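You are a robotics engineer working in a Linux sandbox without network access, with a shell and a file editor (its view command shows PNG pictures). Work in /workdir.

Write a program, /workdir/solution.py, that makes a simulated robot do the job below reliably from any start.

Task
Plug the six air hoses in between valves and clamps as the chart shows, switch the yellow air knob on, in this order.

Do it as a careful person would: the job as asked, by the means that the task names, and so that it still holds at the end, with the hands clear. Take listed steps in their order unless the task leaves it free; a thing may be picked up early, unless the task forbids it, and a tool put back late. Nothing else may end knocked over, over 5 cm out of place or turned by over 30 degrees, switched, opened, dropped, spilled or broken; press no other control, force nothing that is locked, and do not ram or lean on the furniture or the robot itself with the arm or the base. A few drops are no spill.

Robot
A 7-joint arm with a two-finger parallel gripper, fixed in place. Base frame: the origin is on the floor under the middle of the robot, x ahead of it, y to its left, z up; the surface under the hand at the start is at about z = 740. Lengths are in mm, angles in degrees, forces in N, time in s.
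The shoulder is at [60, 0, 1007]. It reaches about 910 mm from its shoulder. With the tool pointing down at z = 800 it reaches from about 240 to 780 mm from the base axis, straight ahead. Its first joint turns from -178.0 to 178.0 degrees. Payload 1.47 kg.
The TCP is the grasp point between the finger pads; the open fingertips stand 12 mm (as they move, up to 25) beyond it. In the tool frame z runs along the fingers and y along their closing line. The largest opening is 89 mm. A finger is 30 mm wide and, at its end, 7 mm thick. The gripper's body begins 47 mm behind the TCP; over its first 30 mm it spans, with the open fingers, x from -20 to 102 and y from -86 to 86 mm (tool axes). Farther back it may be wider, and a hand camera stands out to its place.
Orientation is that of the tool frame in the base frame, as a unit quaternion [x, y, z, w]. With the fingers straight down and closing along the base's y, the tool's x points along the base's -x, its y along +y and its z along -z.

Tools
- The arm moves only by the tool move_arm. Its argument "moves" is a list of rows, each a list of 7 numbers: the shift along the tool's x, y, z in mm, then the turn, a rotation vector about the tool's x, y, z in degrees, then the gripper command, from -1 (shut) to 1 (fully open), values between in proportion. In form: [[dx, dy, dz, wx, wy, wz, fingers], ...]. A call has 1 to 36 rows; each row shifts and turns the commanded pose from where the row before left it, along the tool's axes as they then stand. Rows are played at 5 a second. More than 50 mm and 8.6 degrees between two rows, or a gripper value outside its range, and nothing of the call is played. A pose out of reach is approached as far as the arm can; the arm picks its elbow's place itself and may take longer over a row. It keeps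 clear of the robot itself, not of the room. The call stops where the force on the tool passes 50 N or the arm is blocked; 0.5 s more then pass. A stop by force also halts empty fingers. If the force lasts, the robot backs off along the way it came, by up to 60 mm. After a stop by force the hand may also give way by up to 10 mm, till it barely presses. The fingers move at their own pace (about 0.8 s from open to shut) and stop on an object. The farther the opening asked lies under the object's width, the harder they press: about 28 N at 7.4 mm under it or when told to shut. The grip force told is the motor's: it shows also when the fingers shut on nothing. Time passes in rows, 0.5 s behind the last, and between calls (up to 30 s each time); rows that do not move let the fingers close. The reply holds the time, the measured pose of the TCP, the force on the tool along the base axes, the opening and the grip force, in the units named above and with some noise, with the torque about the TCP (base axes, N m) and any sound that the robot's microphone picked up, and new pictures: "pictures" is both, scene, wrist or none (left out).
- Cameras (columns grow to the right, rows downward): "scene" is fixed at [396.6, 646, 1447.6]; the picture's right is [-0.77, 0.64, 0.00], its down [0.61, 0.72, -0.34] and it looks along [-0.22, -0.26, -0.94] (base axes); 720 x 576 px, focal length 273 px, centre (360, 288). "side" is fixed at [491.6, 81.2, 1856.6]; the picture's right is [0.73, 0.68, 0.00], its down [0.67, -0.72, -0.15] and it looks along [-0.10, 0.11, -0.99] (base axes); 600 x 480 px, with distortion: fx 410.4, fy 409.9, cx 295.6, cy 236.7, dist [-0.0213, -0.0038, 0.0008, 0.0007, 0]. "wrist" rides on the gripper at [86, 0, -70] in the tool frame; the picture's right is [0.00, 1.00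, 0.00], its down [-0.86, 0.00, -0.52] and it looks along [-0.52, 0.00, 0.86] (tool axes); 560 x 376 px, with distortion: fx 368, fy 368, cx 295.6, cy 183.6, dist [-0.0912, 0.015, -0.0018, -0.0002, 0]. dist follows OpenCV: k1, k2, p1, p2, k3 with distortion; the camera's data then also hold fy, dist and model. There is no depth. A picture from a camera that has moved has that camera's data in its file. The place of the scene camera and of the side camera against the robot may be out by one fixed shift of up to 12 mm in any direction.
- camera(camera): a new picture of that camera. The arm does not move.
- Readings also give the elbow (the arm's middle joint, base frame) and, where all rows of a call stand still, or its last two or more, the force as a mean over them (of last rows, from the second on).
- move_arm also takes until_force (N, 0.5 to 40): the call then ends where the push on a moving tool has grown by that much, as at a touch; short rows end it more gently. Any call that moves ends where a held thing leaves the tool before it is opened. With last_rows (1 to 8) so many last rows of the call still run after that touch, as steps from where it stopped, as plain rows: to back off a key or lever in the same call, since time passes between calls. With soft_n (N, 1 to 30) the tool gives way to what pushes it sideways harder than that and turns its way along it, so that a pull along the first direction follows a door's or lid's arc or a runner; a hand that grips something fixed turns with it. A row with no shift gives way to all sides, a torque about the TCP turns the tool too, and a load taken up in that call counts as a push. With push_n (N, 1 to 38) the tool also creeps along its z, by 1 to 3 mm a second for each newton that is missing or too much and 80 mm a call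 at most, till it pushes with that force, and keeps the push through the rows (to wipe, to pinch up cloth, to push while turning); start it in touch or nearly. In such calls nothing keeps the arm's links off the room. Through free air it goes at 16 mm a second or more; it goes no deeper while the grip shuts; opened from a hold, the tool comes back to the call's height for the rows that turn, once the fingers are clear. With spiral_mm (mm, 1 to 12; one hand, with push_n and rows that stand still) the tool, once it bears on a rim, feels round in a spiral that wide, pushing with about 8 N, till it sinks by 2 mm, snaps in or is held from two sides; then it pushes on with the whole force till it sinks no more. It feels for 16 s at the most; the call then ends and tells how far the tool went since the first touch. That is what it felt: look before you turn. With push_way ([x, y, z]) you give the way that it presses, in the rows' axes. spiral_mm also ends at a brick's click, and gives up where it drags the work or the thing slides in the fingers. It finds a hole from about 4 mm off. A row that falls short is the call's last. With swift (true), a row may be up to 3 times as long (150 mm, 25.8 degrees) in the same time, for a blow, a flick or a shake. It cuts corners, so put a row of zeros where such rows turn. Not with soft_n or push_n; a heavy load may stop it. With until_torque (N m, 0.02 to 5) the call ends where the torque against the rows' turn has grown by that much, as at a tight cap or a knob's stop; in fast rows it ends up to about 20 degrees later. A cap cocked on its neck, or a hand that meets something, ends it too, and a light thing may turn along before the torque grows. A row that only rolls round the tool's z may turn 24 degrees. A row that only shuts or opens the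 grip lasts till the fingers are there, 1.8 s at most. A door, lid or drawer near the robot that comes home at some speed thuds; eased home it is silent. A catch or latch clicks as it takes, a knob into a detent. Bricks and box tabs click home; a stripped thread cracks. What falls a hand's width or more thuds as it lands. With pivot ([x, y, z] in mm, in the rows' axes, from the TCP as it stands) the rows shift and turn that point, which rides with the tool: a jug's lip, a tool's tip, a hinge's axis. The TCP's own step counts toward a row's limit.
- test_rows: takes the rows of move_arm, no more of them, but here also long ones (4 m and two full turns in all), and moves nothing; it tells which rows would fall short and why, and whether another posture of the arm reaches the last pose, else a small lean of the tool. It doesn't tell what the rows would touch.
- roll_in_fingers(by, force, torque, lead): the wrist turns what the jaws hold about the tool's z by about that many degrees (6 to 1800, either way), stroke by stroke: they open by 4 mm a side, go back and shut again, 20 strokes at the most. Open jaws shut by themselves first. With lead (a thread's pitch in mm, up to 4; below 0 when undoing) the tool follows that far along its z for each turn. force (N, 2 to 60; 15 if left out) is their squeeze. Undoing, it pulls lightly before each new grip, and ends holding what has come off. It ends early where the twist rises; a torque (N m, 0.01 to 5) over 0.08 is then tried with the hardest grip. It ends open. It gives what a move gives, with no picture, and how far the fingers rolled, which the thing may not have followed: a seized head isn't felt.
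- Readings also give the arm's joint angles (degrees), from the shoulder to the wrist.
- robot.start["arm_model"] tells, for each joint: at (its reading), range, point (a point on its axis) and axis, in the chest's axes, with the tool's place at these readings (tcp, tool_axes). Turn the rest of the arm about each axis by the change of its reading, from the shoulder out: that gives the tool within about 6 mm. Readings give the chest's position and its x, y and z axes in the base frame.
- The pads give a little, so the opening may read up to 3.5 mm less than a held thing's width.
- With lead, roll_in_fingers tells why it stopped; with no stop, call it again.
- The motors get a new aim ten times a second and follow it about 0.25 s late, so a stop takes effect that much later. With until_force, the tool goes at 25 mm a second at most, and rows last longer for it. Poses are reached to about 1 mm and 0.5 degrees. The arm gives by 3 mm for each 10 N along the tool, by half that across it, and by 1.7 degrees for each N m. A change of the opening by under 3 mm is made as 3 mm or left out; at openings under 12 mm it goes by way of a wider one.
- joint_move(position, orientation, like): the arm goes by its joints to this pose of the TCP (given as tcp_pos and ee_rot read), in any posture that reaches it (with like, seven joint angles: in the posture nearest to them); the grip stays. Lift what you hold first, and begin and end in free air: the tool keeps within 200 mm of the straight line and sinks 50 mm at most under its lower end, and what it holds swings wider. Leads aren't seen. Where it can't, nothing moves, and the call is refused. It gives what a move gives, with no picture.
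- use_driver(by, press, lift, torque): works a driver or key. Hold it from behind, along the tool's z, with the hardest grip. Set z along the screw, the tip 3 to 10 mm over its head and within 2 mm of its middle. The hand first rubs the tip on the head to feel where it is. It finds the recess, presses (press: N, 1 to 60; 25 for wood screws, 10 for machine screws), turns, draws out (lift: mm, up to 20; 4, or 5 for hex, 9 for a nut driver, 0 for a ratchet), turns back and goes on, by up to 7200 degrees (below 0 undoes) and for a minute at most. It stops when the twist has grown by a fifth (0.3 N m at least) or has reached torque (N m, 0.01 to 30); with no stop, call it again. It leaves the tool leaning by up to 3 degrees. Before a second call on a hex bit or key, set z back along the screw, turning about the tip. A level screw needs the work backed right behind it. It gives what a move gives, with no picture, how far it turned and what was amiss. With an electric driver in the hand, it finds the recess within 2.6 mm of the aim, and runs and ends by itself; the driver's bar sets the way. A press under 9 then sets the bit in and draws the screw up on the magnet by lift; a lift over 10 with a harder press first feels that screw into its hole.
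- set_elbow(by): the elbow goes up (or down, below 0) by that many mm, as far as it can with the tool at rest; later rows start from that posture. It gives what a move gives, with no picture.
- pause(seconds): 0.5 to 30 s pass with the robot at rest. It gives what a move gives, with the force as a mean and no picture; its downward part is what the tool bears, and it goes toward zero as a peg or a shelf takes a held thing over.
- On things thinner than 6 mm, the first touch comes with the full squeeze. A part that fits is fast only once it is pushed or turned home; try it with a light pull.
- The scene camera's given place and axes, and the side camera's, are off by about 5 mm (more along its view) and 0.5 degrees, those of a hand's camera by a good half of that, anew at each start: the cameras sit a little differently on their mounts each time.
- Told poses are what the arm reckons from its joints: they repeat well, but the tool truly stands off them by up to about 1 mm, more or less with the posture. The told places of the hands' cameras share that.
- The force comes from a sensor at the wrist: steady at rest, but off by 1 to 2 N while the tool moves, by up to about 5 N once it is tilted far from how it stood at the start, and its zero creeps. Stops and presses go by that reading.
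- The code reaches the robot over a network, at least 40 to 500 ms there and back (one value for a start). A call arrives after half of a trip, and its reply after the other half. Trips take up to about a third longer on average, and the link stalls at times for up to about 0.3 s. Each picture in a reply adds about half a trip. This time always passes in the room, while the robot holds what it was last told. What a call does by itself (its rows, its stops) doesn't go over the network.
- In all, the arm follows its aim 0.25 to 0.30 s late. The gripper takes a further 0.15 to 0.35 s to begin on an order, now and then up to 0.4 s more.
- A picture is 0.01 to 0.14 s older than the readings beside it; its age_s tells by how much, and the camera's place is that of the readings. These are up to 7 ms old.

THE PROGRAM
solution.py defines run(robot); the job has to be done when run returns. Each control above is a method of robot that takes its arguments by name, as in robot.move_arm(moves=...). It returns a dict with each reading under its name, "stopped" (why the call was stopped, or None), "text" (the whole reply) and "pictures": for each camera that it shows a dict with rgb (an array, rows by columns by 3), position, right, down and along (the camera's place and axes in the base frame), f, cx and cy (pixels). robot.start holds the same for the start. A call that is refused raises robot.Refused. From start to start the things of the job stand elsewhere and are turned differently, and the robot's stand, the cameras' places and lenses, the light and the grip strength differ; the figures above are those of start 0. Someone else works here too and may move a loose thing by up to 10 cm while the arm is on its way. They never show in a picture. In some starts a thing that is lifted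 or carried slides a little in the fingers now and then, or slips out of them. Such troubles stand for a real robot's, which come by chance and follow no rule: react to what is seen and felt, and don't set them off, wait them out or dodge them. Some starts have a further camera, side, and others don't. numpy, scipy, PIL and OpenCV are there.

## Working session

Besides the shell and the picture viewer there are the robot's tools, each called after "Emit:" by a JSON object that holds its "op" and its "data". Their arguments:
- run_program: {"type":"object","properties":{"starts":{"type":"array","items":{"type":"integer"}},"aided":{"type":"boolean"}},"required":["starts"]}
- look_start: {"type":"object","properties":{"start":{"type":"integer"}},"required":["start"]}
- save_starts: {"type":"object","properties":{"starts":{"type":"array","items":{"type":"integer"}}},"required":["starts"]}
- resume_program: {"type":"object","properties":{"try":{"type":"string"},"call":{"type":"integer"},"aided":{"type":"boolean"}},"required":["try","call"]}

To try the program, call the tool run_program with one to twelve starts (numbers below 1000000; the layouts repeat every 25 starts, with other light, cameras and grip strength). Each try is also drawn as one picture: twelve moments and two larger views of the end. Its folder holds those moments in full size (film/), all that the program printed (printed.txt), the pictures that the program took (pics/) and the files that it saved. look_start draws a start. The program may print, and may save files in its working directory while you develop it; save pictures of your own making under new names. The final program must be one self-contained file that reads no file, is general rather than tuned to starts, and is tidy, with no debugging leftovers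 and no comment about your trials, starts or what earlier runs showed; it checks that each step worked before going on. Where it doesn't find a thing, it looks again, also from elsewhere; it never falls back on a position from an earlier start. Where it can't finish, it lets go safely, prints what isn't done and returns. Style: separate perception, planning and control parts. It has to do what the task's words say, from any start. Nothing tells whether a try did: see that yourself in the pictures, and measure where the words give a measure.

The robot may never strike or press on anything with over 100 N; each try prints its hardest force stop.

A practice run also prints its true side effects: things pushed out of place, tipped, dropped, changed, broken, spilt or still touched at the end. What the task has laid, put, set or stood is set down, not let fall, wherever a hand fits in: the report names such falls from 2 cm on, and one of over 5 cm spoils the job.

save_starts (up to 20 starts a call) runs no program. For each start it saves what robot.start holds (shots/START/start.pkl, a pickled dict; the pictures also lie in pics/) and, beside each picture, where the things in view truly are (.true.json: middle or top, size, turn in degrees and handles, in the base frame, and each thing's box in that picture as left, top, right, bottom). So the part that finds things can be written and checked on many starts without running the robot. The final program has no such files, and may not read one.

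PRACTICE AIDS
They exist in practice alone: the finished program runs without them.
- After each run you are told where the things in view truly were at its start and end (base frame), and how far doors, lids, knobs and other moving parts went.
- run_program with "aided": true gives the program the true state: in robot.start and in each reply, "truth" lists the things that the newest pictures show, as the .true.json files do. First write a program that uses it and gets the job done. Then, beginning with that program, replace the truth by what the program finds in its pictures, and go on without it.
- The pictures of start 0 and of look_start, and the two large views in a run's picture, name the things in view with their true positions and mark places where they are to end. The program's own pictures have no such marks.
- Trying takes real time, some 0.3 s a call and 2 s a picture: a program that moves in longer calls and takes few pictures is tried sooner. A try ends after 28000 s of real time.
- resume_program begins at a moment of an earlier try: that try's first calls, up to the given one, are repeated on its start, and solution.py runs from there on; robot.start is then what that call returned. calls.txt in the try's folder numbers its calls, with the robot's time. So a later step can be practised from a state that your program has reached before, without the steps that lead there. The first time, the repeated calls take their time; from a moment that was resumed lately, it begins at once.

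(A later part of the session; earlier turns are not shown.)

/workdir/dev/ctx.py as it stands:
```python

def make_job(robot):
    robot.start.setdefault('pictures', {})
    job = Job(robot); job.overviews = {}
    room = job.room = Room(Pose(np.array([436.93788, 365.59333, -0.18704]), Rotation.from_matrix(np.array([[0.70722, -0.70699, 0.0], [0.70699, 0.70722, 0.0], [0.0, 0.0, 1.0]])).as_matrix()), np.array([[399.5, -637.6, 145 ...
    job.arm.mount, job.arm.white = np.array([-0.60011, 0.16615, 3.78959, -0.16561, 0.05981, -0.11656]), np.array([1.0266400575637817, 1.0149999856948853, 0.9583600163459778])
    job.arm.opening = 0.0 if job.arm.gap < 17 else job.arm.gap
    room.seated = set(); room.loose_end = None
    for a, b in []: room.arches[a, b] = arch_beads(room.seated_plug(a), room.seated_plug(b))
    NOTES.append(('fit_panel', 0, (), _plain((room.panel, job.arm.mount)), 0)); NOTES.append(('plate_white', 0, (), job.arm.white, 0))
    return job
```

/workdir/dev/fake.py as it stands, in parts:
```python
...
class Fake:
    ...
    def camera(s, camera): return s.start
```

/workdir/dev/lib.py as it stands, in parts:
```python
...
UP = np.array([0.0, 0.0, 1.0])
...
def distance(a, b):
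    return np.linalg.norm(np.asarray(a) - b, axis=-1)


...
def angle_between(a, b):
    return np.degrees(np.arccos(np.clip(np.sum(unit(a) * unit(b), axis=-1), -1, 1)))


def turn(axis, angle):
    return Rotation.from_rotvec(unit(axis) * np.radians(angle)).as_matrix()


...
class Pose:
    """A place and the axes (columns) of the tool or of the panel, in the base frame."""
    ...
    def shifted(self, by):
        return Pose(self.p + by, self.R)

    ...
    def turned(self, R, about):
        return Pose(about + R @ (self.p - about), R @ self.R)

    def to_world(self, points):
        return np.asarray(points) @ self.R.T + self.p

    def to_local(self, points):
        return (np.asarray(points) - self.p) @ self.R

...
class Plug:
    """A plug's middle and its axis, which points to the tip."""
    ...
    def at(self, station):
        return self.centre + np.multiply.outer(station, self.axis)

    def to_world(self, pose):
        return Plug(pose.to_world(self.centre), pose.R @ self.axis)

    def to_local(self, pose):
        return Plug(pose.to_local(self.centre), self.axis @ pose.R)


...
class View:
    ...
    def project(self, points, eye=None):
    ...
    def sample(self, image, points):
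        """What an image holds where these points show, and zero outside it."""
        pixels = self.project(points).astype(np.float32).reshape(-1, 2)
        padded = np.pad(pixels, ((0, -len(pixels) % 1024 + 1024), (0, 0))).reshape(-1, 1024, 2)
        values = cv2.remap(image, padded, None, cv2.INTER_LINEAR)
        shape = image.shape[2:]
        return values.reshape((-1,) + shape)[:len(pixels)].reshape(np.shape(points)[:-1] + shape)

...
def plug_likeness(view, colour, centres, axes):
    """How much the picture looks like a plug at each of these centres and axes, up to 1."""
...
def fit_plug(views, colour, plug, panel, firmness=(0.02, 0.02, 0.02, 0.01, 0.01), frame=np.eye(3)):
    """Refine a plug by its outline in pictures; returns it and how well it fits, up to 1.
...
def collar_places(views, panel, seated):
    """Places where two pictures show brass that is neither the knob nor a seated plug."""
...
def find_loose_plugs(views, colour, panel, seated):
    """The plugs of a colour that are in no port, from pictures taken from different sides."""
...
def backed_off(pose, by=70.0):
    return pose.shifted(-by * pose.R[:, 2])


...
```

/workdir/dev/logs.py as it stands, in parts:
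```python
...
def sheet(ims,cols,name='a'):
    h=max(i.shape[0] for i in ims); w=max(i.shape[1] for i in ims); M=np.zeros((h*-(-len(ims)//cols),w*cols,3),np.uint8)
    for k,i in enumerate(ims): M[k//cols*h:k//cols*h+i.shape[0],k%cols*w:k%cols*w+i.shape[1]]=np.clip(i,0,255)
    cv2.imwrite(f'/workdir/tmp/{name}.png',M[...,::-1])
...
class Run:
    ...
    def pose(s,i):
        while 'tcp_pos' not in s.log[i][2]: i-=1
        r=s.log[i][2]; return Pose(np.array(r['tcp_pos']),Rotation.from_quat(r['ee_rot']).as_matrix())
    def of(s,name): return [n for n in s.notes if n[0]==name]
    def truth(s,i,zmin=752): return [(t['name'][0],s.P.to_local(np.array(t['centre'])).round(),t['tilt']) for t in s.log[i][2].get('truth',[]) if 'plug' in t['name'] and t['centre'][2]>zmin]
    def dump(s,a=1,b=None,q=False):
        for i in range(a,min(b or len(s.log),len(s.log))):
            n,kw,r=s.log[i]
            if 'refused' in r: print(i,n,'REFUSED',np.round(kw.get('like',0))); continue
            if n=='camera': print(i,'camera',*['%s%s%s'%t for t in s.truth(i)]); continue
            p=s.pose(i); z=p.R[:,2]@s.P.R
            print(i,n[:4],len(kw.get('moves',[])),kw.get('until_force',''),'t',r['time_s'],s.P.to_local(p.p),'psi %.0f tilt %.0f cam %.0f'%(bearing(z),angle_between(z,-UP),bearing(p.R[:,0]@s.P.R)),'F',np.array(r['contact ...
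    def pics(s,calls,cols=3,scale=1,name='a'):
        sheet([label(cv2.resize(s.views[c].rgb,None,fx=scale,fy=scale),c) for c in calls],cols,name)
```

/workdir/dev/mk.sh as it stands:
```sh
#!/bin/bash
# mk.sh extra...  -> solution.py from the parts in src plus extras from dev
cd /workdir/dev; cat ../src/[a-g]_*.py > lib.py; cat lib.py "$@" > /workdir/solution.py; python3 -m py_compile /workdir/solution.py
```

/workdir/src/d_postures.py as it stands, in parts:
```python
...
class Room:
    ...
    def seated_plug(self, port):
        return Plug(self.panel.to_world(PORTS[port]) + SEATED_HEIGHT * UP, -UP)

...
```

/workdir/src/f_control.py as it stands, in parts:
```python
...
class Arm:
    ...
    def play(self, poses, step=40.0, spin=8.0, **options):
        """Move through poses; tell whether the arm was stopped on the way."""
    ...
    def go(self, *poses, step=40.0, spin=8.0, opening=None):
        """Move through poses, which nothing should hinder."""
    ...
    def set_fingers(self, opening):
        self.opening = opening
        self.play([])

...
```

Emit:
{"op": "run_program", "data": {"starts": [0,1,15,17], "aided": true}}

```text
start 0: the program ran to its end; ended at 36 s after 18 calls; force stops 0; side effects: none; picture: runs/014_start0/film.png
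truly, at the start (base frame, mm): blue air hose middle [123.0, 468.0, 744.0]; blue hose plug middle [221.0, 406.0, 748.0], turned -54.0 degrees; blue hose plug middle [238.0, 455.0, 748.0], turned 25.0 degrees; blue air hose middle [276.0, 537.0, 746.0]; blue hose plug middle [333.0, 434.0, 748.0], turned -115.0 degrees; blue hose plug middle [369.0, 471.0, 748.0], turned -138.0 degrees; blue air hose middle [303.0, 601.0, 746.0]; blue hose plug middle [402.0, 543.0, 749.0], turned -145.0 degrees; blue hose plug middle [413.0, 572.0, 748.0], turned -88.0 degrees; red air hose middle [672.0, -39.0, 744.0]; red hose plug middle [573.0, 20.0, 748.0], turned 2.0 degrees; red hose plug middle [609.0, 58.0, 748.0], turned -84.0 degrees; red air hose middle [767.0, 29.0, 744.0]; red hose plug middle [662.0, 74.0, 748.0], turned 17.0 degrees; red hose plug middle [690.0, 117.0, 748.0], turned -65.0 degrees; red air hose middle [851.0, 70.0, 744.0]
truly, at the end (base frame, mm): blue air hose middle [123.0, 468.0, 744.0]; blue hose plug middle [221.0, 406.0, 748.0], turned -44.0 degrees; blue hose plug middle [237.0, 452.0, 748.0], turned -6.0 degrees; blue air hose middle [276.0, 537.0, 746.0]; blue hose plug middle [333.0, 434.0, 748.0], turned -115.0 degrees; blue hose plug middle [369.0, 471.0, 748.0], turned -138.0 degrees; blue air hose middle [303.0, 601.0, 746.0]; blue hose plug middle [402.0, 543.0, 749.0], turned -145.0 degrees; blue hose plug middle [413.0, 572.0, 748.0], turned -88.0 degrees; red air hose middle [672.0, -39.0, 744.0]; red hose plug middle [573.0, 20.0, 748.0], turned 2.0 degrees; red hose plug middle [609.0, 58.0, 748.0], turned -84.0 degrees; red air hose middle [767.0, 29.0, 744.0]; red hose plug middle [662.0, 74.0, 748.0], turned 17.0 degrees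; red hose plug middle [690.0, 117.0, 748.0], turned -65.0 degrees; red air hose middle [851.0, 70.0, 744.0]
Not done: the arm was stopped: stopped in row 4: the held thing left the tool; the commanded pose is now the measured one
real 79 cpu 3 robot 36 calls 19

start 1: the program ran to its end; ended at 19 s after 11 calls; force stops 0; side effects: none; picture: runs/014_start1/film.png
truly, at the start (base frame, mm): blue air hose middle [55.0, 512.0, 744.0]; blue hose plug middle [91.0, 402.0, 748.0], turned -93.0 degrees; blue hose plug middle [136.0, 429.0, 748.0], turned -14.0 degrees; blue air hose middle [145.0, 606.0, 744.0]; blue hose plug middle [173.0, 494.0, 748.0], turned -98.0 degrees; blue hose plug middle [219.0, 517.0, 748.0], turned -19.0 degrees; blue air hose middle [217.0, 671.0, 744.0]; blue hose plug middle [254.0, 561.0, 748.0], turned -93.0 degrees; blue hose plug middle [298.0, 588.0, 748.0], turned -14.0 degrees; red air hose middle [625.0, 5.0, 744.0]; red hose plug middle [513.0, 27.0, 748.0], turned 29.0 degrees; red hose plug middle [532.0, 75.0, 748.0], turned -44.0 degrees; red air hose middle [680.0, 84.0, 744.0]; red hose plug middle [575.0, 136.0, 748.0], turned -13.0 degrees; red hose plug middle [610.0, 175.0, 748.0], turned -90.0 degrees; red air hose middle [767.0, 155.0, 744.0]
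truly, at the end (base frame, mm): blue air hose middle [55.0, 512.0, 744.0]; blue hose plug middle [91.0, 402.0, 748.0], turned -93.0 degrees; blue hose plug middle [136.0, 429.0, 748.0], turned -14.0 degrees; blue air hose middle [145.0, 606.0, 744.0]; blue hose plug middle [173.0, 494.0, 748.0], turned -98.0 degrees; blue hose plug middle [219.0, 517.0, 748.0], turned -19.0 degrees; blue air hose middle [217.0, 671.0, 744.0]; blue hose plug middle [254.0, 561.0, 748.0], turned -93.0 degrees; blue hose plug middle [298.0, 588.0, 748.0], turned -14.0 degrees; red air hose middle [625.0, 5.0, 744.0]; red hose plug middle [513.0, 27.0, 748.0], turned 29.0 degrees; red hose plug middle [532.0, 75.0, 748.0], turned -44.0 degrees; red air hose middle [680.0, 84.0, 744.0]; red hose plug middle [575.0, 136.0, 748.0], turned -13.0 degrees; red hose plug middle [610.0, 175.0, 748.0], turned -90.0 degrees; red air hose middle [767.0, 155.0, 744.0]
Not done: no way through open air
real 53 cpu 3 robot 18 calls 12

start 15: the program ran to its end; ended at 106 s after 66 calls; force stops 0; side effects: hs blue3 b is still touched; picture: runs/014_start15/film.png
truly, at the start (base frame, mm): blue air hose middle [105.0, 502.0, 746.0]; blue hose plug middle [187.0, 419.0, 748.0], turned 16.0 degrees; blue hose plug middle [199.0, 446.0, 749.0], turned 94.0 degrees; blue air hose middle [131.0, 552.0, 746.0]; blue hose plug middle [241.0, 516.0, 748.0], turned 76.0 degrees; blue hose plug middle [244.0, 552.0, 748.0], turned 31.0 degrees; blue air hose middle [274.0, 683.0, 744.0]; blue hose plug middle [339.0, 588.0, 748.0], turned -78.0 degrees; blue hose plug middle [374.0, 626.0, 748.0], turned 2.0 degrees; red air hose middle [609.0, 44.0, 746.0]; red hose plug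 middle [502.0, 81.0, 748.0], turned 49.0 degrees; red hose plug middle [517.0, 114.0, 748.0], turned 62.0 degrees; red air hose middle [657.0, 65.0, 746.0]; red hose plug middle [609.0, 166.0, 749.0], turned 72.0 degrees; red hose plug middle [639.0, 180.0, 748.0], turned -11.0 degrees; red air hose middle [776.0, 137.0, 744.0]
truly, at the end (base frame, mm): blue air hose middle [105.0, 502.0, 746.0]; blue hose plug middle [187.0, 419.0, 748.0], turned 16.0 degrees; blue hose plug middle [199.0, 446.0, 749.0], turned 94.0 degrees; blue air hose middle [131.0, 552.0, 746.0]; blue hose plug middle [241.0, 516.0, 748.0], turned 76.0 degrees; blue hose plug middle [244.0, 552.0, 748.0], turned 31.0 degrees; blue air hose middle [415.0, 420.0, 896.0]; blue hose plug middle [400.0, 407.0, 773.0], turned 74.0 degrees; blue hose plug middle [460.0, 390.0, 802.0], turned 74.0 degrees; red air hose middle [609.0, 44.0, 746.0]; red hose plug middle [502.0, 81.0, 748.0], turned 49.0 degrees; red hose plug middle [517.0, 114.0, 748.0], turned 62.0 degrees; red air hose middle [657.0, 65.0, 746.0]; red hose plug middle [609.0, 166.0, 749.0], turned 72.0 degrees; red hose plug middle [639.0, 180.0, 748.0], turned -11.0 degrees; red air hose middle [776.0, 137.0, 744.0]
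REFUSED joint_move it found no way there; nothing moved
REFUSED joint_move it found no way there; nothing moved
REFUSED joint_move it found no way there; nothing moved
REFUSED joint_move it found no way there; nothing moved
REFUSED joint_move it found no way there; nothing moved
REFUSED joint_move it found no way there; nothing moved
REFUSED joint_move it found no way there; nothing moved
REFUSED joint_move it found no way there; nothing moved
('B', 'blue') False False
Not done: the plug did not hold in its port
real 283 cpu 8 robot 106 calls 67

start 17: the program ran to its end; ended at 92 s after 43 calls; force stops 0; side effects: none; picture: runs/014_start17/film.png
truly, at the start (base frame, mm): blue air hose middle [335.0, 182.0, 744.0]; blue hose plug middle [296.0, 73.0, 748.0], turned -131.0 degrees; blue hose plug middle [348.0, 67.0, 748.0], turned -52.0 degrees; blue air hose middle [510.0, 203.0, 746.0]; blue hose plug middle [418.0, 133.0, 748.0], turned 141.0 degrees; blue hose plug middle [470.0, 90.0, 748.0], turned 149.0 degrees; blue air hose middle [551.0, 212.0, 746.0]; blue hose plug middle [557.0, 99.0, 749.0], turned 95.0 degrees; blue hose plug middle [595.0, 105.0, 748.0], turned -117.0 degrees; red air hose middle [389.0, -496.0, 744.0]; red hose plug middle [312.0, -408.0, 748.0], turned -29.0 degrees; red hose plug middle [352.0, -389.0, 748.0], turned -68.0 degrees; red air hose middle [472.0, -485.0, 745.0]; red hose plug middle [429.0, -382.0, 748.0], turned 93.0 degrees; red hose plug middle [470.0, -379.0, 749.0], turned 67.0 degrees; red air hose middle [565.0, -526.0, 744.0]
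truly, at the end (base frame, mm): blue air hose middle [490.0, -113.0, 896.0]; blue hose plug middle [502.0, -105.0, 773.0], turned -82.0 degrees; blue hose plug middle [435.0, -102.0, 801.0], turned -75.0 degrees; blue air hose middle [510.0, 203.0, 746.0]; blue hose plug middle [418.0, 133.0, 748.0], turned 141.0 degrees; blue hose plug middle [470.0, 90.0, 748.0], turned 149.0 degrees; blue air hose middle [551.0, 212.0, 746.0]; blue hose plug middle [557.0, 99.0, 749.0], turned 95.0 degrees; blue hose plug middle [595.0, 105.0, 748.0], turned -117.0 degrees; red air hose middle [389.0, -496.0, 744.0]; red hose plug middle [312.0, -408.0, 748.0], turned -29.0 degrees; red hose plug middle [352.0, -389.0, 748.0], turned -68.0 degrees; red air hose middle [472.0, -485.0, 745.0]; red hose plug middle [429.0, -382.0, 748.0], turned 93.0 degrees; red hose plug middle [470.0, -379.0, 749.0], turned 67.0 degrees; red air hose middle [565.0, -526.0, 744.0]
('1', 'blue') True True
Not done: the loose plug was not found
real 227 cpu 6 robot 91 calls 44
```

```bash
cd /workdir/dev; python3 -c "
from logs import *
r=Run('014_start0'); r.dump(12)
print(r.log[17][2]['grasp_force'], r.log[18][2]['grasp_force'])
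r=Run('014_start1'); r.dump(8,q=True); print(r.of('plan_fetch')[-1][3][0].posture if r.of('plan_fetch') else r.of('plan_pick')[-1][3].posture)
r=Run('014_start15'); r.dump(32,q=True)
r=Run('014_start17'); r.dump(21,q=True)
"
```

```text
12 move 1  t 26.9 [-98.2 364.5 813. ] psi -70 tilt 54 cam -70 F [ 0.2 -0.6 -0.1] gap 27.9   
13 camera
14 move 2  t 28.6 [-86.5 326.7 782.5] psi -65 tilt 54 cam -65 F [ 0.5 -0.4  0.2] gap 27.9   
15 move 10 3 t 31.6 [-86.3 325.6 767.1] psi -65 tilt 54 cam -64 F [-0.  -0.6  0.4] gap 27.9  stopped in row 10: the force on the tool changed by as much  
16 move 1  t 32.7 [-86.2 325.8 768. ] psi -65 tilt 54 cam -65 F [ 0.1 -0.4 -0.1] gap 27.9   
17 move 1  t 34.3 [-86.  326.5 767.9] psi -65 tilt 54 cam -65 F [ 0.1 -0.5 -0.3] gap 14.4   
18 move 16  t 35.8 [-86.8 325.5 846.8] psi -64 tilt 54 cam -65 F [ 0.5 -0.9  0.2] gap 0.0  stopped in row 4: the held thing left the tool; the commande 
28.1 22.5
8 camera
9 join 0  t 16.3 [-44.1 224.4 908.7] psi 30 tilt 39 cam 54 F [ 0.8 -0.2  1.4] gap 88.8   [  62    3    1  128 -146  -13  118]
10 join 0  t 18.4 [ -61.5  237.7 1097.9] psi 74 tilt 32 cam 96 F [ 1.1 -0.2  1.3] gap 88.8   [  57   13    2   84 -150  -69   94]
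11 camera
[ 90.8  56.2   9.3  60.7 -26.6 114.9 160. ]
32 camera
33 join 0  t 62.5 [-34.1 507.9 842.9] psi 0 tilt 54 cam -0 F [ 0.1 -0.1  0.2] gap 28.8   [ 75  46  33  93 -98  58 118]
34 move 1  t 63.4 [-33.9 508.5 814.5] psi 0 tilt 54 cam -0 F [0.1 0.4 0.5] gap 28.8   [  76   49   32   92 -100   57  120]
35 camera
36 move 2  t 64.8 [  5.9 505.4 781.1] psi -0 tilt 54 cam -0 F [-0.4  0.3  0.7] gap 28.8   [  76   56   29   84 -103   55  118]
37 move 9 3 t 67.5 [  6.  505.1 767.2] psi -1 tilt 54 cam -1 F [-0.  -0.1  0.8] gap 28.8  stopped in row 9: the force on the tool changed by as much a [  77   58   28   83 -104   54  120]
38 move 1  t 68.3 [  5.7 505.  768.1] psi -1 tilt 54 cam -1 F [0.  0.1 0.2] gap 28.8   [  77   58   28   83 -104   54  120]
39 move 1  t 69.7 [  5.7 505.  768.2] psi -1 tilt 54 cam -1 F [0.  0.3 0. ] gap 14.4   [  77   58   28   83 -104   55  120]
40 move 16  t 73.6 [ -43.8  495.1 1098.2] psi -1 tilt 54 cam -1 F [-0.1  0.  -0.6] gap 14.4   [ 70  24  41  86 -73  64  90]
41 joint_move REFUSED [ 57.  29.  42.  47. 152. -74.  12.]
42 join 0  t 77.1 [  32.5  510.  1404.8] psi 52 tilt 95 cam -37 F [ 0.1 -0.6 -0.3] gap 14.4   [63 27 42 66 40 -5 50]
43 joint_move REFUSED [ 57.  29.  42.  47. 152. -74.  12.]
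44 joint_move REFUSED [ 60.  28.  42.  57.  96. -40.  31.]
45 join 0  t 78.7 [  96.5  395.8 1399.8] psi 30 tilt 98 cam -53 F [ 1.  -0.3 -0.7] gap 14.4   [ 62  27  40  61  69 -22  40]
46 join 0  t 80.1 [ 111.   306.2 1325.8] psi 14 tilt 84 cam -86 F [ 0.4  0.1 -0.3] gap 14.4   [ 61  28  40  56  97 -39  31]
47 join 0  t 82.0 [ -39.6  290.2 1183.9] psi 30 tilt 36 cam -150 F [ 0.5 -0.5 -0.1] gap 14.4   [ 56  30  45  47 149 -75  14]
48 joint_move REFUSED [ 70. -10. -32. 103.  19.  58. 135.]
49 joint_move REFUSED [63. 10.  6. 75. 84. -9. 74.]
50 join 0  t 83.7 [ 105.1  199.8 1306.5] psi 3 tilt 76 cam -136 F [ 0.1  0.3 -0.7] gap 14.4   [ 59  20  26  61 117 -42  44]
51 joint_move REFUSED [63. 10.  6. 75. 84. -9. 74.]
52 join 0  t 85.0 [ 129.1  178.4 1382.6] psi 7 tilt 91 cam -79 F [ 0.1 -0.3 -0.2] gap 14.4   [ 60  15  18  68 100 -26  60]
53 join 0  t 86.2 [ 132.4  170.5 1425. ] psi 15 tilt 96 cam -59 F [ 0.3 -0.  -0.4] gap 14.4   [63 10  6 75 85 -9 74]
54 joint_move REFUSED [ 70. -10. -32. 103.  19.  58. 135.]
55 joint_move REFUSED [ 66.  -0. -13.  89.  52.  24. 105.]
56 join 0  t 87.5 [ 128.   159.9 1418.9] psi 24 tilt 90 cam -66 F [ 0.6 -0.2 -0.3] gap 14.4   [61  5  0 82 68  8 89]
57 join 0  t 88.7 [ 114.5  127.5 1367.8] psi 28 tilt 76 cam -94 F [-0.1 -0.4 -0.3] gap 14.4   [ 57   0  -4  89  52  25 105]
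58 join 0  t 90.2 [  14.2  -21.2 1183.4] psi 30 tilt 36 cam -150 F [-0.4 -0.3 -0.2] gap 14.4   [ 71 -10 -34 103  19  58 135]
59 move 3  t 91.4 [  15.1  -20.7 1183.9] psi 30 tilt 36 cam -150 F [ 0.1 -0.  -0.3] gap 14.4   [ 71 -10 -34 103  19  58 135]
60 move 18  t 95.8 [ 15.4 -10.2 873.1] psi 30 tilt 36 cam -150 F [ 0.1  0.1 -0.3] gap 14.4   [ 74  12 -34 130  72  26  84]
61 camera b[ -0.  56. 772.]15 b[ 32.  -0. 849.]1
62 move 3  t 97.2 [ 16.4 -10.3 841.4] psi 32 tilt 36 cam -150 F [ 0.1 -0.4  0. ] gap 14.4   [ 71  17 -32 128  80  28  77]
63 move 8 9 t 99.4 [ 15.9  -9.4 830.9] psi 32 tilt 36 cam -150 F [-1.  -1.4  5.8] gap 14.4   [ 71  18 -31 128  83  28  74]
64 move 15 27 t 103.0 [ 18.4  -8.8 822. ] psi 32 tilt 38 cam -150 F [-6.3 -0.1 27.8] gap 14.4   [ 69  20 -30 127  88  29  69]
65 move 1  t 103.9 [ 18.4  -8.8 822. ] psi 32 tilt 38 cam -150 F [-5.7  0.1 26.2] gap 14.4   [ 69  20 -30 127  88  29  69]
66 move 6 7 t 105.8 [ 18.6  -8.6 822.3] psi 32 tilt 37 cam -150 F [ 0.8  0.1 11.2] gap 14.4   [ 69  20 -30 127  87  29  71]
21 join 0  t 48.4 [ -29.7   71.4 1184.9] psi -75 tilt 36 cam 105 F [ 0.2  0.5 -1.1] gap 14.3   [-90  45 137 108 -65 121 -72]
22 move 3  t 49.9 [ -29.6   71.6 1184.8] psi -75 tilt 36 cam 105 F [ 0.2  0.6 -0.9] gap 14.3   [-90  45 137 108 -65 121 -72]
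23 move 19  t 54.9 [-37.5  66.1 874.8] psi -75 tilt 36 cam 105 F [-0.1  0.3 -0.9] gap 14.3   [-92  56 107 148 -85  95 -46]
24 camera b[ 37.  44. 773.]13 b[-32.  48. 850.]1
25 move 3  t 56.9 [-36.8  67.1 843.5] psi -75 tilt 34 cam 105 F [ 0.3  0.7 -0.8] gap 14.3   [-90  57 101 148 -88  92 -44]
26 move 7 9 t 59.2 [-36.7  66.7 830.8] psi -75 tilt 35 cam 105 F [-0.8  0.1  2.7] gap 14.3   [-89  56  98 148 -90  90 -43]
27 move 15 27 t 63.3 [-36.5  66.5 819.7] psi -75 tilt 35 cam 105 F [-0.6 -0.7  0.5] gap 14.3 snap stopped in row 15: the force on the tool changed by as much  [-87  56  96 148 -92  90 -42]
28 move 1  t 64.4 [-36.5  66.2 819.9] psi -75 tilt 35 cam 105 F [ 0.6 -0.3 -2.7] gap 14.3   [-88  57  96 148 -92  90 -42]
29 move 6 7 t 66.0 [-36.5  65.8 821.6] psi -75 tilt 34 cam 105 F [-1.   0.6  1.2] gap 14.3  stopped in row 4: the force on the tool changed by as much a [-88  57  96 148 -91  90 -42]
30 move 1  t 67.9 [-36.6  65.9 820.8] psi -75 tilt 34 cam 105 F [ 0.1  0.3 -0.9] gap 27.9   [-88  57  96 148 -91  90 -42]
31 move 10  t 70.8 [ -48.1  106.1 1038.7] psi -75 tilt 35 cam 105 F [ 0.1  0.2 -0.5] gap 27.9   [-90  54 131 132 -65 111 -55]
32 join 0  t 72.3 [ -28.1  223.  1016.1] psi -66 tilt 14 cam 113 F [ 0.4 -0.1 -0.4] gap 27.9   [-77  53 122 124 -54  99 -55]
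33 camera b[ 35.  45. 773.]7 b[-32.  48. 801.]2
34 join 0  t 74.6 [ -92.4  204.7 1079.1] psi 134 tilt 13 cam 122 F [-0.4  0.  -0.2] gap 27.9   [-97  52 129 119 -24  98 -80]
35 join 0  t 76.5 [ -95.5    4.7 1043.4] psi 62 tilt 35 cam 124 F [-0.2  0.1  0. ] gap 27.9   [-139   66  120  131  -21   78 -120]
36 camera b[ 35.  45. 773.]7 b[-32.  48. 801.]2
37 join 0  t 79.2 [-115.3  148.6 1015. ] psi -33 tilt 14 cam 148 F [-0.1 -0.2 -0.5] gap 27.9   [-123   61  147  148  -42   85 -107]
38 camera b[ 35.  45. 773.]7 b[-32.  48. 801.]2
39 join 0  t 83.0 [ 117.4  223.7 1015.3] psi -113 tilt 14 cam 68 F [ 0.1 -0.1 -0.5] gap 27.9   [-134  -21  139   87    2   84  -62]
40 camera b[ 35.  45. 773.]7 b[-32.  48. 801.]2
41 join 0  t 88.0 [-324.5 -342.  1448.4] psi -22 tilt 65 cam -71 F [ 0.6  0.4 -0.8] gap 27.9   [-116    8   10   54   64   97  -37]
42 join 0  t 91.0 [-120.7  -83.7  995.5] psi 4 tilt 46 cam -74 F [ 0.2  0.3 -0.5] gap 27.9   [-122  -58   45  153   82   94  -37]
43 camera b[ 35.  45. 773.]7 b[-32.  48. 801.]2
```

```bash
cd /workdir/dev; python3 -c "
from logs import *
r=Run('014_start17'); r.pics([24,33,36,38,40,43],3)
for s in ('014_start17','014_start15'):
    r=Run(s)
    for i,(n,kw,x) in enumerate(r.log):
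        if kw.get('pictures')=='both': print(s,i,r.truth(i,800), r.pose(i).R[:,2]@r.P.R)
"
```

```text
014_start17 22 [('b', array([  73.,   57., 1019.]), 6), ('b', array([ -24.,   53., 1160.]), 1)] [ 0.2 -0.6 -0.8]
014_start15 59 [('b', array([ -25.,   58., 1033.]), 8), ('b', array([  32.,  -12., 1160.]), 1)] [ 0.5  0.3 -0.8]
```

View /workdir/tmp/a.png

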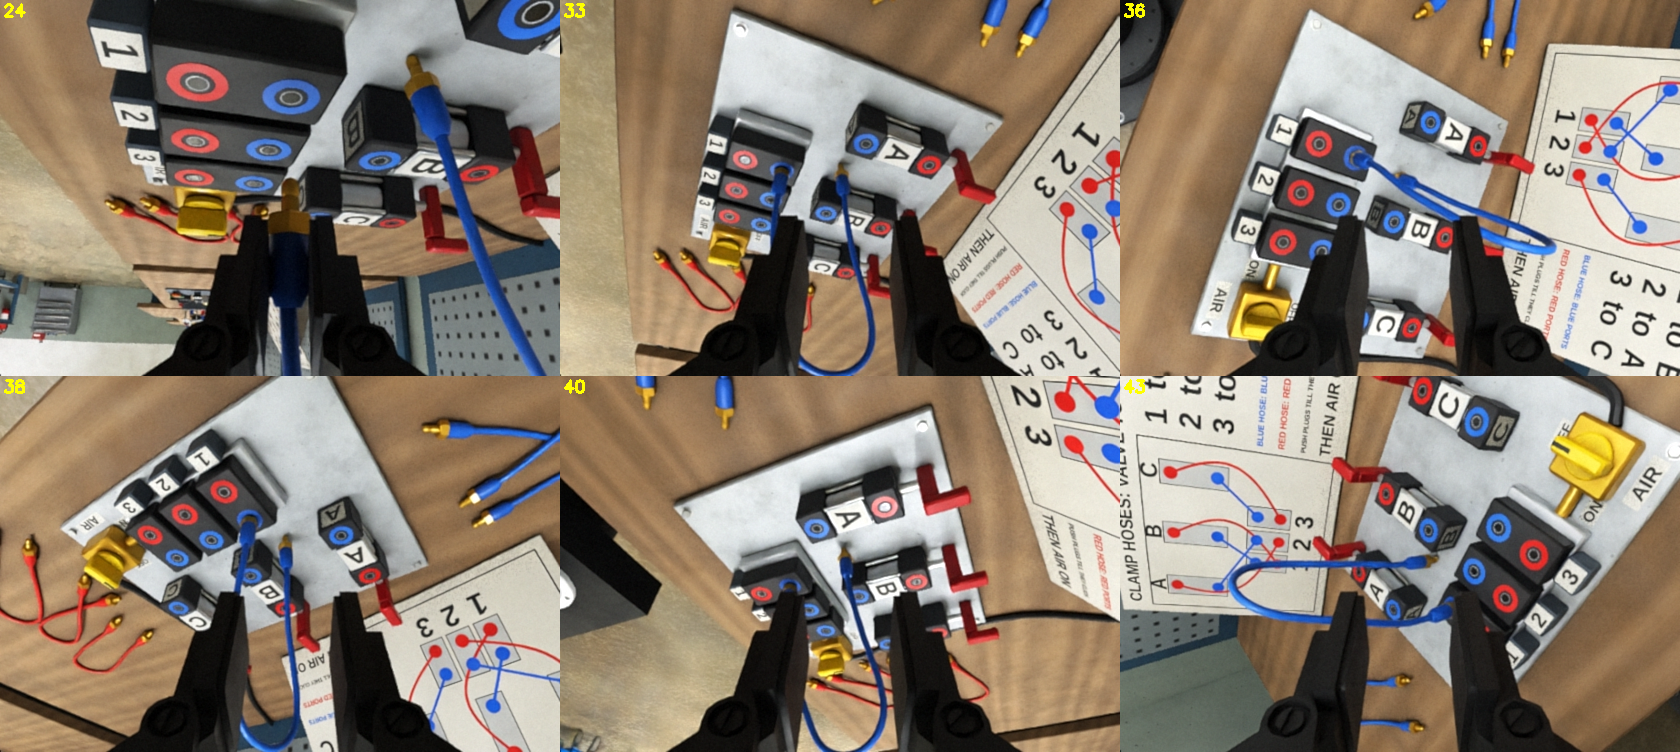

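```bash
cd /workdir/dev; cat > t7.py <<'E'
from logs import *
import time
r=Run('014_start17'); P=r.P
seated={('1','blue')}
T=Plug(P.to_world([35,45,773.]),-UP)
for c in (33,36,38,40,43):
    v=r.views[c]; print(c, plug_likeness(v,'blue',T.centre[None],T.axis[None]), v.sample(v.maps['brass'],T.at(np.arange(0,24,3.))))
vs=[r.views[c] for c in (33,38,40)]
cp=collar_places(vs,P,seated); l=P.to_local(cp); print(len(cp), (distance(cp,T.centre)<25).sum())
t=time.time(); print([(P.to_local(p.centre),p.axis) for p in find_loose_plugs(vs,'blue',P,seated)],time.time()-t)
p,f=fit_plug(vs,'blue',T,P); print(P.to_local(p.centre),angle_between(p.axis,-UP),f)
ims=[]
for c in (33,38,40,43):
    v=r.views[c]; x,y=v.project(T.centre).astype(int)
    for im in (v.rgb, np.dstack([v.maps['brass'],v.maps['brass'],v.maps['blue']])*255):
        ims.append(cv2.resize(im[y-25:y+25,x-25:x+25],None,fx=6,fy=6,interpolation=0))
sheet(ims,4)
E
python3 t7.py
```

```text
33 [0.7] [0.  0.  0.  0.2 0.8 0.4 0.1 0. ]
36 [0.5] [0. 0. 0. 0. 0. 0. 0. 0.]
38 [0.7] [0.  0.  0.  0.2 1.  0.6 0.2 0.2]
40 [0.6] [0.  0.  0.  0.  0.6 0.3 0.  0. ]
43 [0.7] [0.  0.  0.  0.  0.8 0.7 0.6 0.2]
716 14
[(array([  2.1, 240.2, 749. ]), array([-0.5, -0.8, -0. ])), (array([  2.1, 240.2, 749. ]), array([-0.5, -0.8, -0. ])), (array([ 90.9, 248.5, 748.4]), array([ 0.3, -0.9, -0.1])), (array([129.1, 255. , 747.3]), array([ 0.2, -1. , -0.1]))] 0.5982968807220459
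[ 34.8  43.6 775. ] 5.579801756839444 0.7728931773107495
```

View /workdir/tmp/a.png

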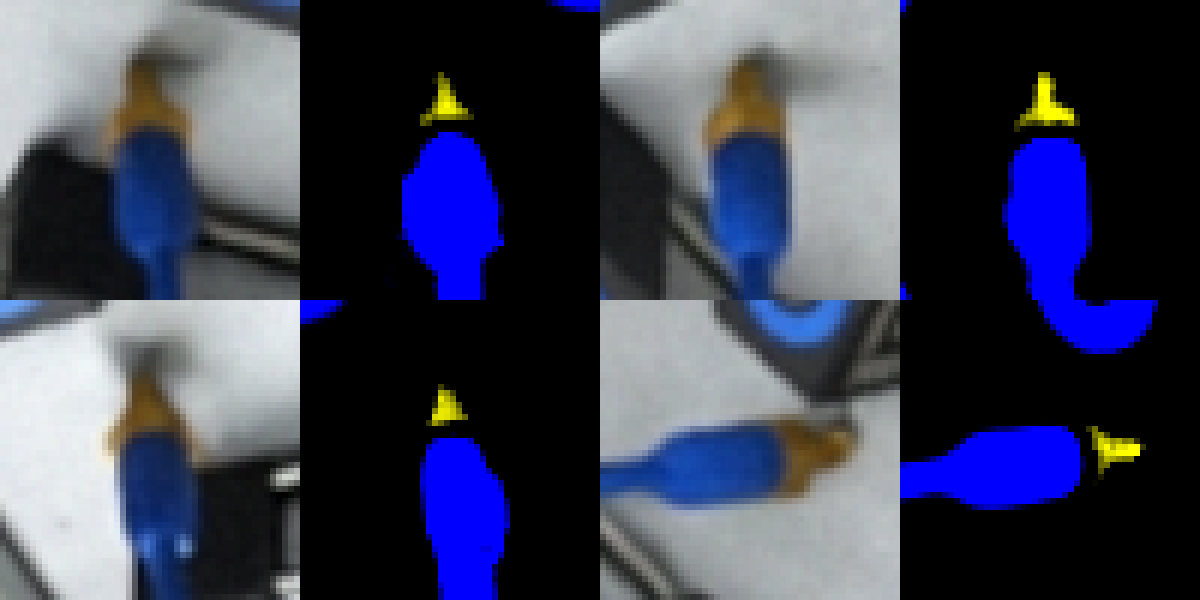

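```bash
cd /workdir/dev; python3 resume.py 014_start15 63; cat > x4.py <<'E'
def run(robot):
    job = make_job(robot); arm = job.arm; room = job.room
    def show(tag, pic=False):
        z = arm.pose.R[:, 2] @ room.panel.R
        t = ''
        if pic:
            r = robot.camera(camera='wrist'); t = [(room.panel.to_local(np.array(t['centre'])).round().astype(int).tolist(), t['tilt']) for t in r['truth'] if 'blue hose plug' in t['name'] and t['centre'][2] > 790]
        print(tag, room.panel.to_local(arm.pose.p).round(1), 'tilt %.1f' % angle_between(z, -UP), (arm.force @ room.panel.R).round(1), (np.array(arm.reply['moment']) @ room.panel.R).round(2), arm.reply.get('heard'), t)
    show('a', True)
    for k in range(16):
        arm.play([arm.pose.shifted(0.12 * arm.force * [1, 1, 0] - 2 * UP)]); show(k)
        if arm.reply.get('heard') or arm.force[2] > 38: break
    show('end', True)
    for k in range(12):
        arm.play([arm.pose.shifted(0.12 * arm.force * [1, 1, 0] + (2 if arm.force[2] > 3 else 1) * UP)]); show('up')
        if arm.force[2] < -10: break
    show('end', True)
    for k in range(4):
        arm.play([arm.pose.shifted(0.12 * arm.force * [1, 1, 0] - 1.5 * UP)]); show('dn')
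    show('end', True)
    for k in range(3):
        arm.play([arm.pose.turned(turn(UP, 12), room.seated_plug(('B', 'blue')).centre)], spin=4); show('roll')
    r = robot.camera(camera='wrist'); print([(t['centre'], t.get('turn'), t['tilt']) for t in r['truth'] if 'blue hose plug' in t['name'] and t['centre'][2] > 755])
    arm.set_fingers(28); arm.go(backed_off(arm.pose))
    r = robot.camera(camera='wrist'); print([(t['centre'], t.get('turn'), t['tilt']) for t in r['truth'] if 'blue hose plug' in t['name'] and t['centre'][2] > 755])
E
./mk.sh ctx.py x4.py tap.py
```

```text
seated set()
```

Emit:
{"op": "resume_program", "data": {"try": "014_start15", "call": 63, "aided": true}}

```text
refused: call: 1 to 58 in that try
```

Emit:
{"op": "resume_program", "data": {"try": "014_start15", "call": 55, "aided": true}}

```text
start 15: the program ran to its end; ended at 133 s after 42 calls; force stops 0; side effects: none; picture: runs/015_start15/film.png
truly, at the start (base frame, mm): blue air hose middle [105.0, 502.0, 746.0]; blue hose plug middle [187.0, 419.0, 748.0], turned 16.0 degrees; blue hose plug middle [199.0, 446.0, 749.0], turned 94.0 degrees; blue air hose middle [131.0, 552.0, 746.0]; blue hose plug middle [241.0, 516.0, 748.0], turned 76.0 degrees; blue hose plug middle [244.0, 552.0, 748.0], turned 31.0 degrees; blue air hose middle [274.0, 683.0, 744.0]; blue hose plug middle [339.0, 588.0, 748.0], turned -78.0 degrees; blue hose plug middle [374.0, 626.0, 748.0], turned 2.0 degrees; red air hose middle [609.0, 44.0, 746.0]; red hose plug middle [502.0, 81.0, 748.0], turned 49.0 degrees; red hose plug middle [517.0, 114.0, 748.0], turned 62.0 degrees; red air hose middle [657.0, 65.0, 746.0]; red hose plug middle [609.0, 166.0, 749.0],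 turned 72.0 degrees; red hose plug middle [639.0, 180.0, 748.0], turned -11.0 degrees; red air hose middle [776.0, 137.0, 744.0]
truly, at the end (base frame, mm): blue air hose middle [105.0, 502.0, 746.0]; blue hose plug middle [187.0, 419.0, 748.0], turned 16.0 degrees; blue hose plug middle [199.0, 446.0, 749.0], turned 94.0 degrees; blue air hose middle [131.0, 552.0, 746.0]; blue hose plug middle [241.0, 516.0, 748.0], turned 76.0 degrees; blue hose plug middle [244.0, 552.0, 748.0], turned 31.0 degrees; blue air hose middle [411.0, 373.0, 892.0]; blue hose plug middle [408.0, 394.0, 772.0], turned 108.0 degrees; blue hose plug middle [460.0, 389.0, 798.0], turned 108.0 degrees; red air hose middle [609.0, 44.0, 746.0]; red hose plug middle [502.0, 81.0, 748.0], turned 49.0 degrees; red hose plug middle [517.0, 114.0, 748.0], turned 62.0 degrees; red air hose middle [657.0, 65.0, 746.0]; red hose plug middle [609.0, 166.0, 749.0], turned 72.0 degrees; red hose plug middle [639.0, 180.0, 748.0], turned -11.0 degrees; red air hose middle [776.0, 137.0, 744.0]
 825.4] tilt 37.1 [-3.5 -0.4 22. ] [ 0.27 -0.25  0.08] None 
8 [ 17.1  -9.3 824.9] tilt 37.5 [-3.7  0.6 24.9] [ 0.3  -0.28  0.08] None 
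9 [ 17.5  -9.1 823. ] tilt 37.4 [-3.8  0.4 24.9] [ 0.35 -0.33  0.1 ] None 
10 [ 17.4  -9.1 822.7] tilt 37.7 [-3.3  0.6 27.9] [ 0.34 -0.37  0.08] None 
11 [ 17.6  -9.2 820.5] tilt 37.6 [-2.1  0.6 25.8] [ 0.33 -0.37  0.04] None 
12 [ 17.4  -9.2 820.1] tilt 37.8 [-2.3 -0.1 28.2] [ 0.33 -0.4   0.05] None 
13 [ 17.6  -9.1 819.5] tilt 37.9 [-4.   0.1 31.6] [ 0.35 -0.42  0.05] None 
14 [ 16.7  -9.4 817.1] tilt 37.3 [-2.8  1.1 30.8] [ 0.04 -0.19  0.05] snap 
end [ 16.7  -9.4 817.1] tilt 37.3 [-2.8  1.1 30.8] [ 0.04 -0.19  0.05] snap [([33, 0, 798], 2)]
up [ 16.7  -9.4 817.2] tilt 37.3 [-1.1  0.  27.8] [ 0.06 -0.18  0.12] None 
up [ 16.7  -9.4 817.2] tilt 37.3 [ 0.5 -0.2 23.9] [ 0.04 -0.26  0.11] None 
up [ 16.9  -9.4 817.2] tilt 37.1 [ 2.5 -0.3 19.9] [ 0.01 -0.27  0.08] None 
up [ 16.9  -9.4 817.2] tilt 36.9 [ 4.3 -0.5 16.3] [-0.   -0.3   0.11] None 
up [ 16.9  -9.3 817.3] tilt 36.9 [ 6.1 -0.7 12.4] [ 0.02 -0.36  0.04] None 
up [ 16.9  -9.3 817.3] tilt 36.7 [ 6.4 -0.1  9.8] [ 0.03 -0.31  0.02] None 
up [ 17.1  -9.3 817.4] tilt 36.5 [ 5.1 -0.3  7.3] [ 0.05 -0.25  0.03] None 
up [ 17.1  -9.3 817.4] tilt 36.4 [ 6.6 -0.1  3.5] [-0.01 -0.29 -0.02] None 
up [ 17.2  -9.3 817.5] tilt 36.1 [ 5.6 -0.4  1.3] [ 0.01 -0.23 -0.03] None 
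up [ 17.2  -9.3 817.5] tilt 36.0 [ 6.2 -0.8 -0.2] [ 0.04 -0.18 -0.02] None 
up [ 17.2  -9.3 817.6] tilt 35.8 [ 3.8 -0.6 -1. ] [ 0.02 -0.15 -0.02] None 
up [ 17.2  -9.3 817.6] tilt 35.7 [ 4.8 -0.6 -2.8] [-0.01 -0.11 -0.02] None 
end [ 17.2  -9.3 817.6] tilt 35.7 [ 4.8 -0.6 -2.8] [-0.01 -0.11 -0.02] None [([34, 1, 798], 2)]
dn [ 17.2  -9.4 817.6] tilt 35.8 [1.7 0.8 2.1] [ 0.04 -0.1   0.02] None 
dn [ 17.3  -9.5 817.6] tilt 35.8 [-0.2  0.6  5.2] [ 0.13 -0.06  0.06] None 
dn [ 17.2  -9.6 817.5] tilt 35.9 [-2.1  0.6  8.6] [ 0.16 -0.08  0.06] None 
dn [ 17.1  -9.5 817.5] tilt 36.1 [-1.3  0.2 10. ] [ 0.13 -0.08  0.06] None 
end [ 17.1  -9.5 817.5] tilt 36.1 [-1.3  0.2 10. ] [ 0.13 -0.08  0.06] None [([33, 0, 798], 2)]
roll [ 19.4 -12.5 817.6] tilt 36.1 [-2.5  0.8 11. ] [ 0.08 -0.01 -0.01] None 
roll [ 22.4 -15.1 817.5] tilt 36.0 [-1.8  0.8  9.9] [ 0.11 -0.04 -0.02] None 
roll [ 25.8 -17.  817.5] tilt 36.0 [-1.4  1.  10.7] [ 0.18 -0.03 -0.01] None 
[([408.0, 395.0, 772.0], None, 20), ([460.0, 389.0, 798.0], None, 1)]
[([408.0, 394.0, 772.0], None, 21), ([460.0, 389.0, 798.0], None, 1)]
real 114 cpu 1 robot 133 calls 43
```

```bash
cd /workdir; head -12 runs/015_start15/printed.txt; cd dev; python3 -c "
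from logs import *
r=Run('015_start15'); c=sorted(r.views); print(c); r.pics([c[0],c[1],c[4],c[5]],2)
print([t for t in r.log[c[1]][2]['truth'] if 'plug' in t['name'] and t['centre'][2]>790])
print(r.log[c[1]][2]['grasp_force'] if 'grasp_force' in r.log[c[1]][2] else r.log[c[1]-1][2]['grasp_force'])
"
```

```text
a [ 16.4  -9.3 830.9] tilt 35.8 [-1.  -0.7  5.8] [ 0.01 -0.06 -0.02] None [([33, 0, 807], 1)]
0 [ 16.3  -9.6 827.8] tilt 35.8 [ 1.1 -0.9  2.8] [-0.03 -0.06 -0.02] None 
1 [ 16.4  -9.7 827.5] tilt 35.9 [-1.2 -0.9  6.9] [-0.03 -0.01 -0.02] None 
2 [ 16.5  -9.6 826.8] tilt 36.0 [-2.6 -1.1  9.7] [ 0.04 -0.08  0.  ] None 
3 [ 16.8  -9.6 826.5] tilt 36.2 [-3.2 -1.3 11.9] [ 0.13 -0.11  0.05] None 
4 [ 16.7  -9.5 826. ] tilt 36.5 [-2.4 -1.1 14.4] [ 0.14 -0.16  0.04] None 
5 [ 16.9  -9.4 825.9] tilt 36.6 [-3.  -0.7 16.4] [ 0.15 -0.15  0.05] None 
6 [ 17.   -9.4 825.7] tilt 36.9 [-3.8 -0.1 19.5] [ 0.24 -0.24  0.06] None 
7 [ 17.   -9.4 825.4] tilt 37.1 [-3.5 -0.4 22. ] [ 0.27 -0.25  0.08] None 
8 [ 17.1  -9.3 824.9] tilt 37.5 [-3.7  0.6 24.9] [ 0.3  -0.28  0.08] None 
9 [ 17.5  -9.1 823. ] tilt 37.4 [-3.8  0.4 24.9] [ 0.35 -0.33  0.1 ] None 
10 [ 17.4  -9.1 822.7] tilt 37.7 [-3.3  0.6 27.9] [ 0.34 -0.37  0.08] None 
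[1, 17, 30, 35, 39, 42]
[{'name': 'blue hose plug', 'centre': [460.0, 389.0, 798.0], 'size': [17.0, 15.0, 46.0], 'yaw': 74.0, 'tilt': 2, 'foot_top_z': [775.0, 822.0]}]
27.7
```

View /workdir/tmp/a.png

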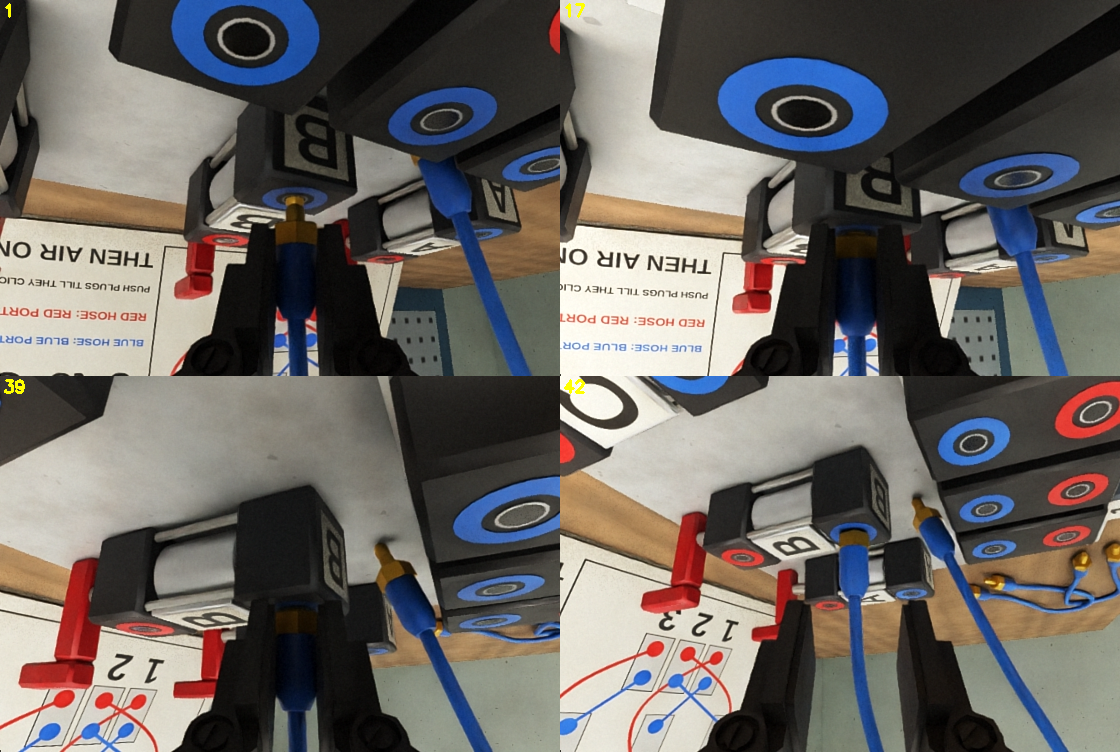

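```bash
cd /workdir/dev; cat > x5.py <<'E'
def run(robot):
    job = make_job(robot); arm = job.arm; room = job.room
    def show(tag, pic=False):
        z = arm.pose.R[:, 2] @ room.panel.R
        t = ''
        if pic:
            r = robot.camera(camera='wrist'); t = [(room.panel.to_local(np.array(t['centre'])).round().astype(int).tolist(), t['tilt']) for t in r['truth'] if 'blue hose plug' in t['name'] and t['centre'][2] > 790]
        print(tag, room.panel.to_local(arm.pose.p).round(1), '%.1f' % angle_between(z, -UP), (arm.force @ room.panel.R).round(1), arm.gap, arm.reply.get('heard') or '', t)
    R = arm.pose.R
    if MODE == 2:
        for k in range(2):
            arm.play([Pose(arm.pose.p + 0.15 * arm.force * [1, 1, 0] - 3 * UP, R)]); show(k)
        arm.play([Pose(arm.pose.p + 6 * UP, R)]); show('eased', True)
        arm.set_fingers(22); show('open')
        arm.play([Pose(arm.pose.p + 16 * UP, R)]); show('up', True)
        arm.set_fingers(0); show('shut', True)
    for k in range(14):
        arm.play([Pose(arm.pose.p + 0.15 * arm.force * [1, 1, 0] - 2.5 * UP, R)]); show(k)
        if arm.reply.get('heard') or arm.force[2] > 36: break
    show('end', True)
E
echo "MODE = 1" > m.py; ./mk.sh ctx.py m.py x5.py tap.py
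```

```text
(no output)
```

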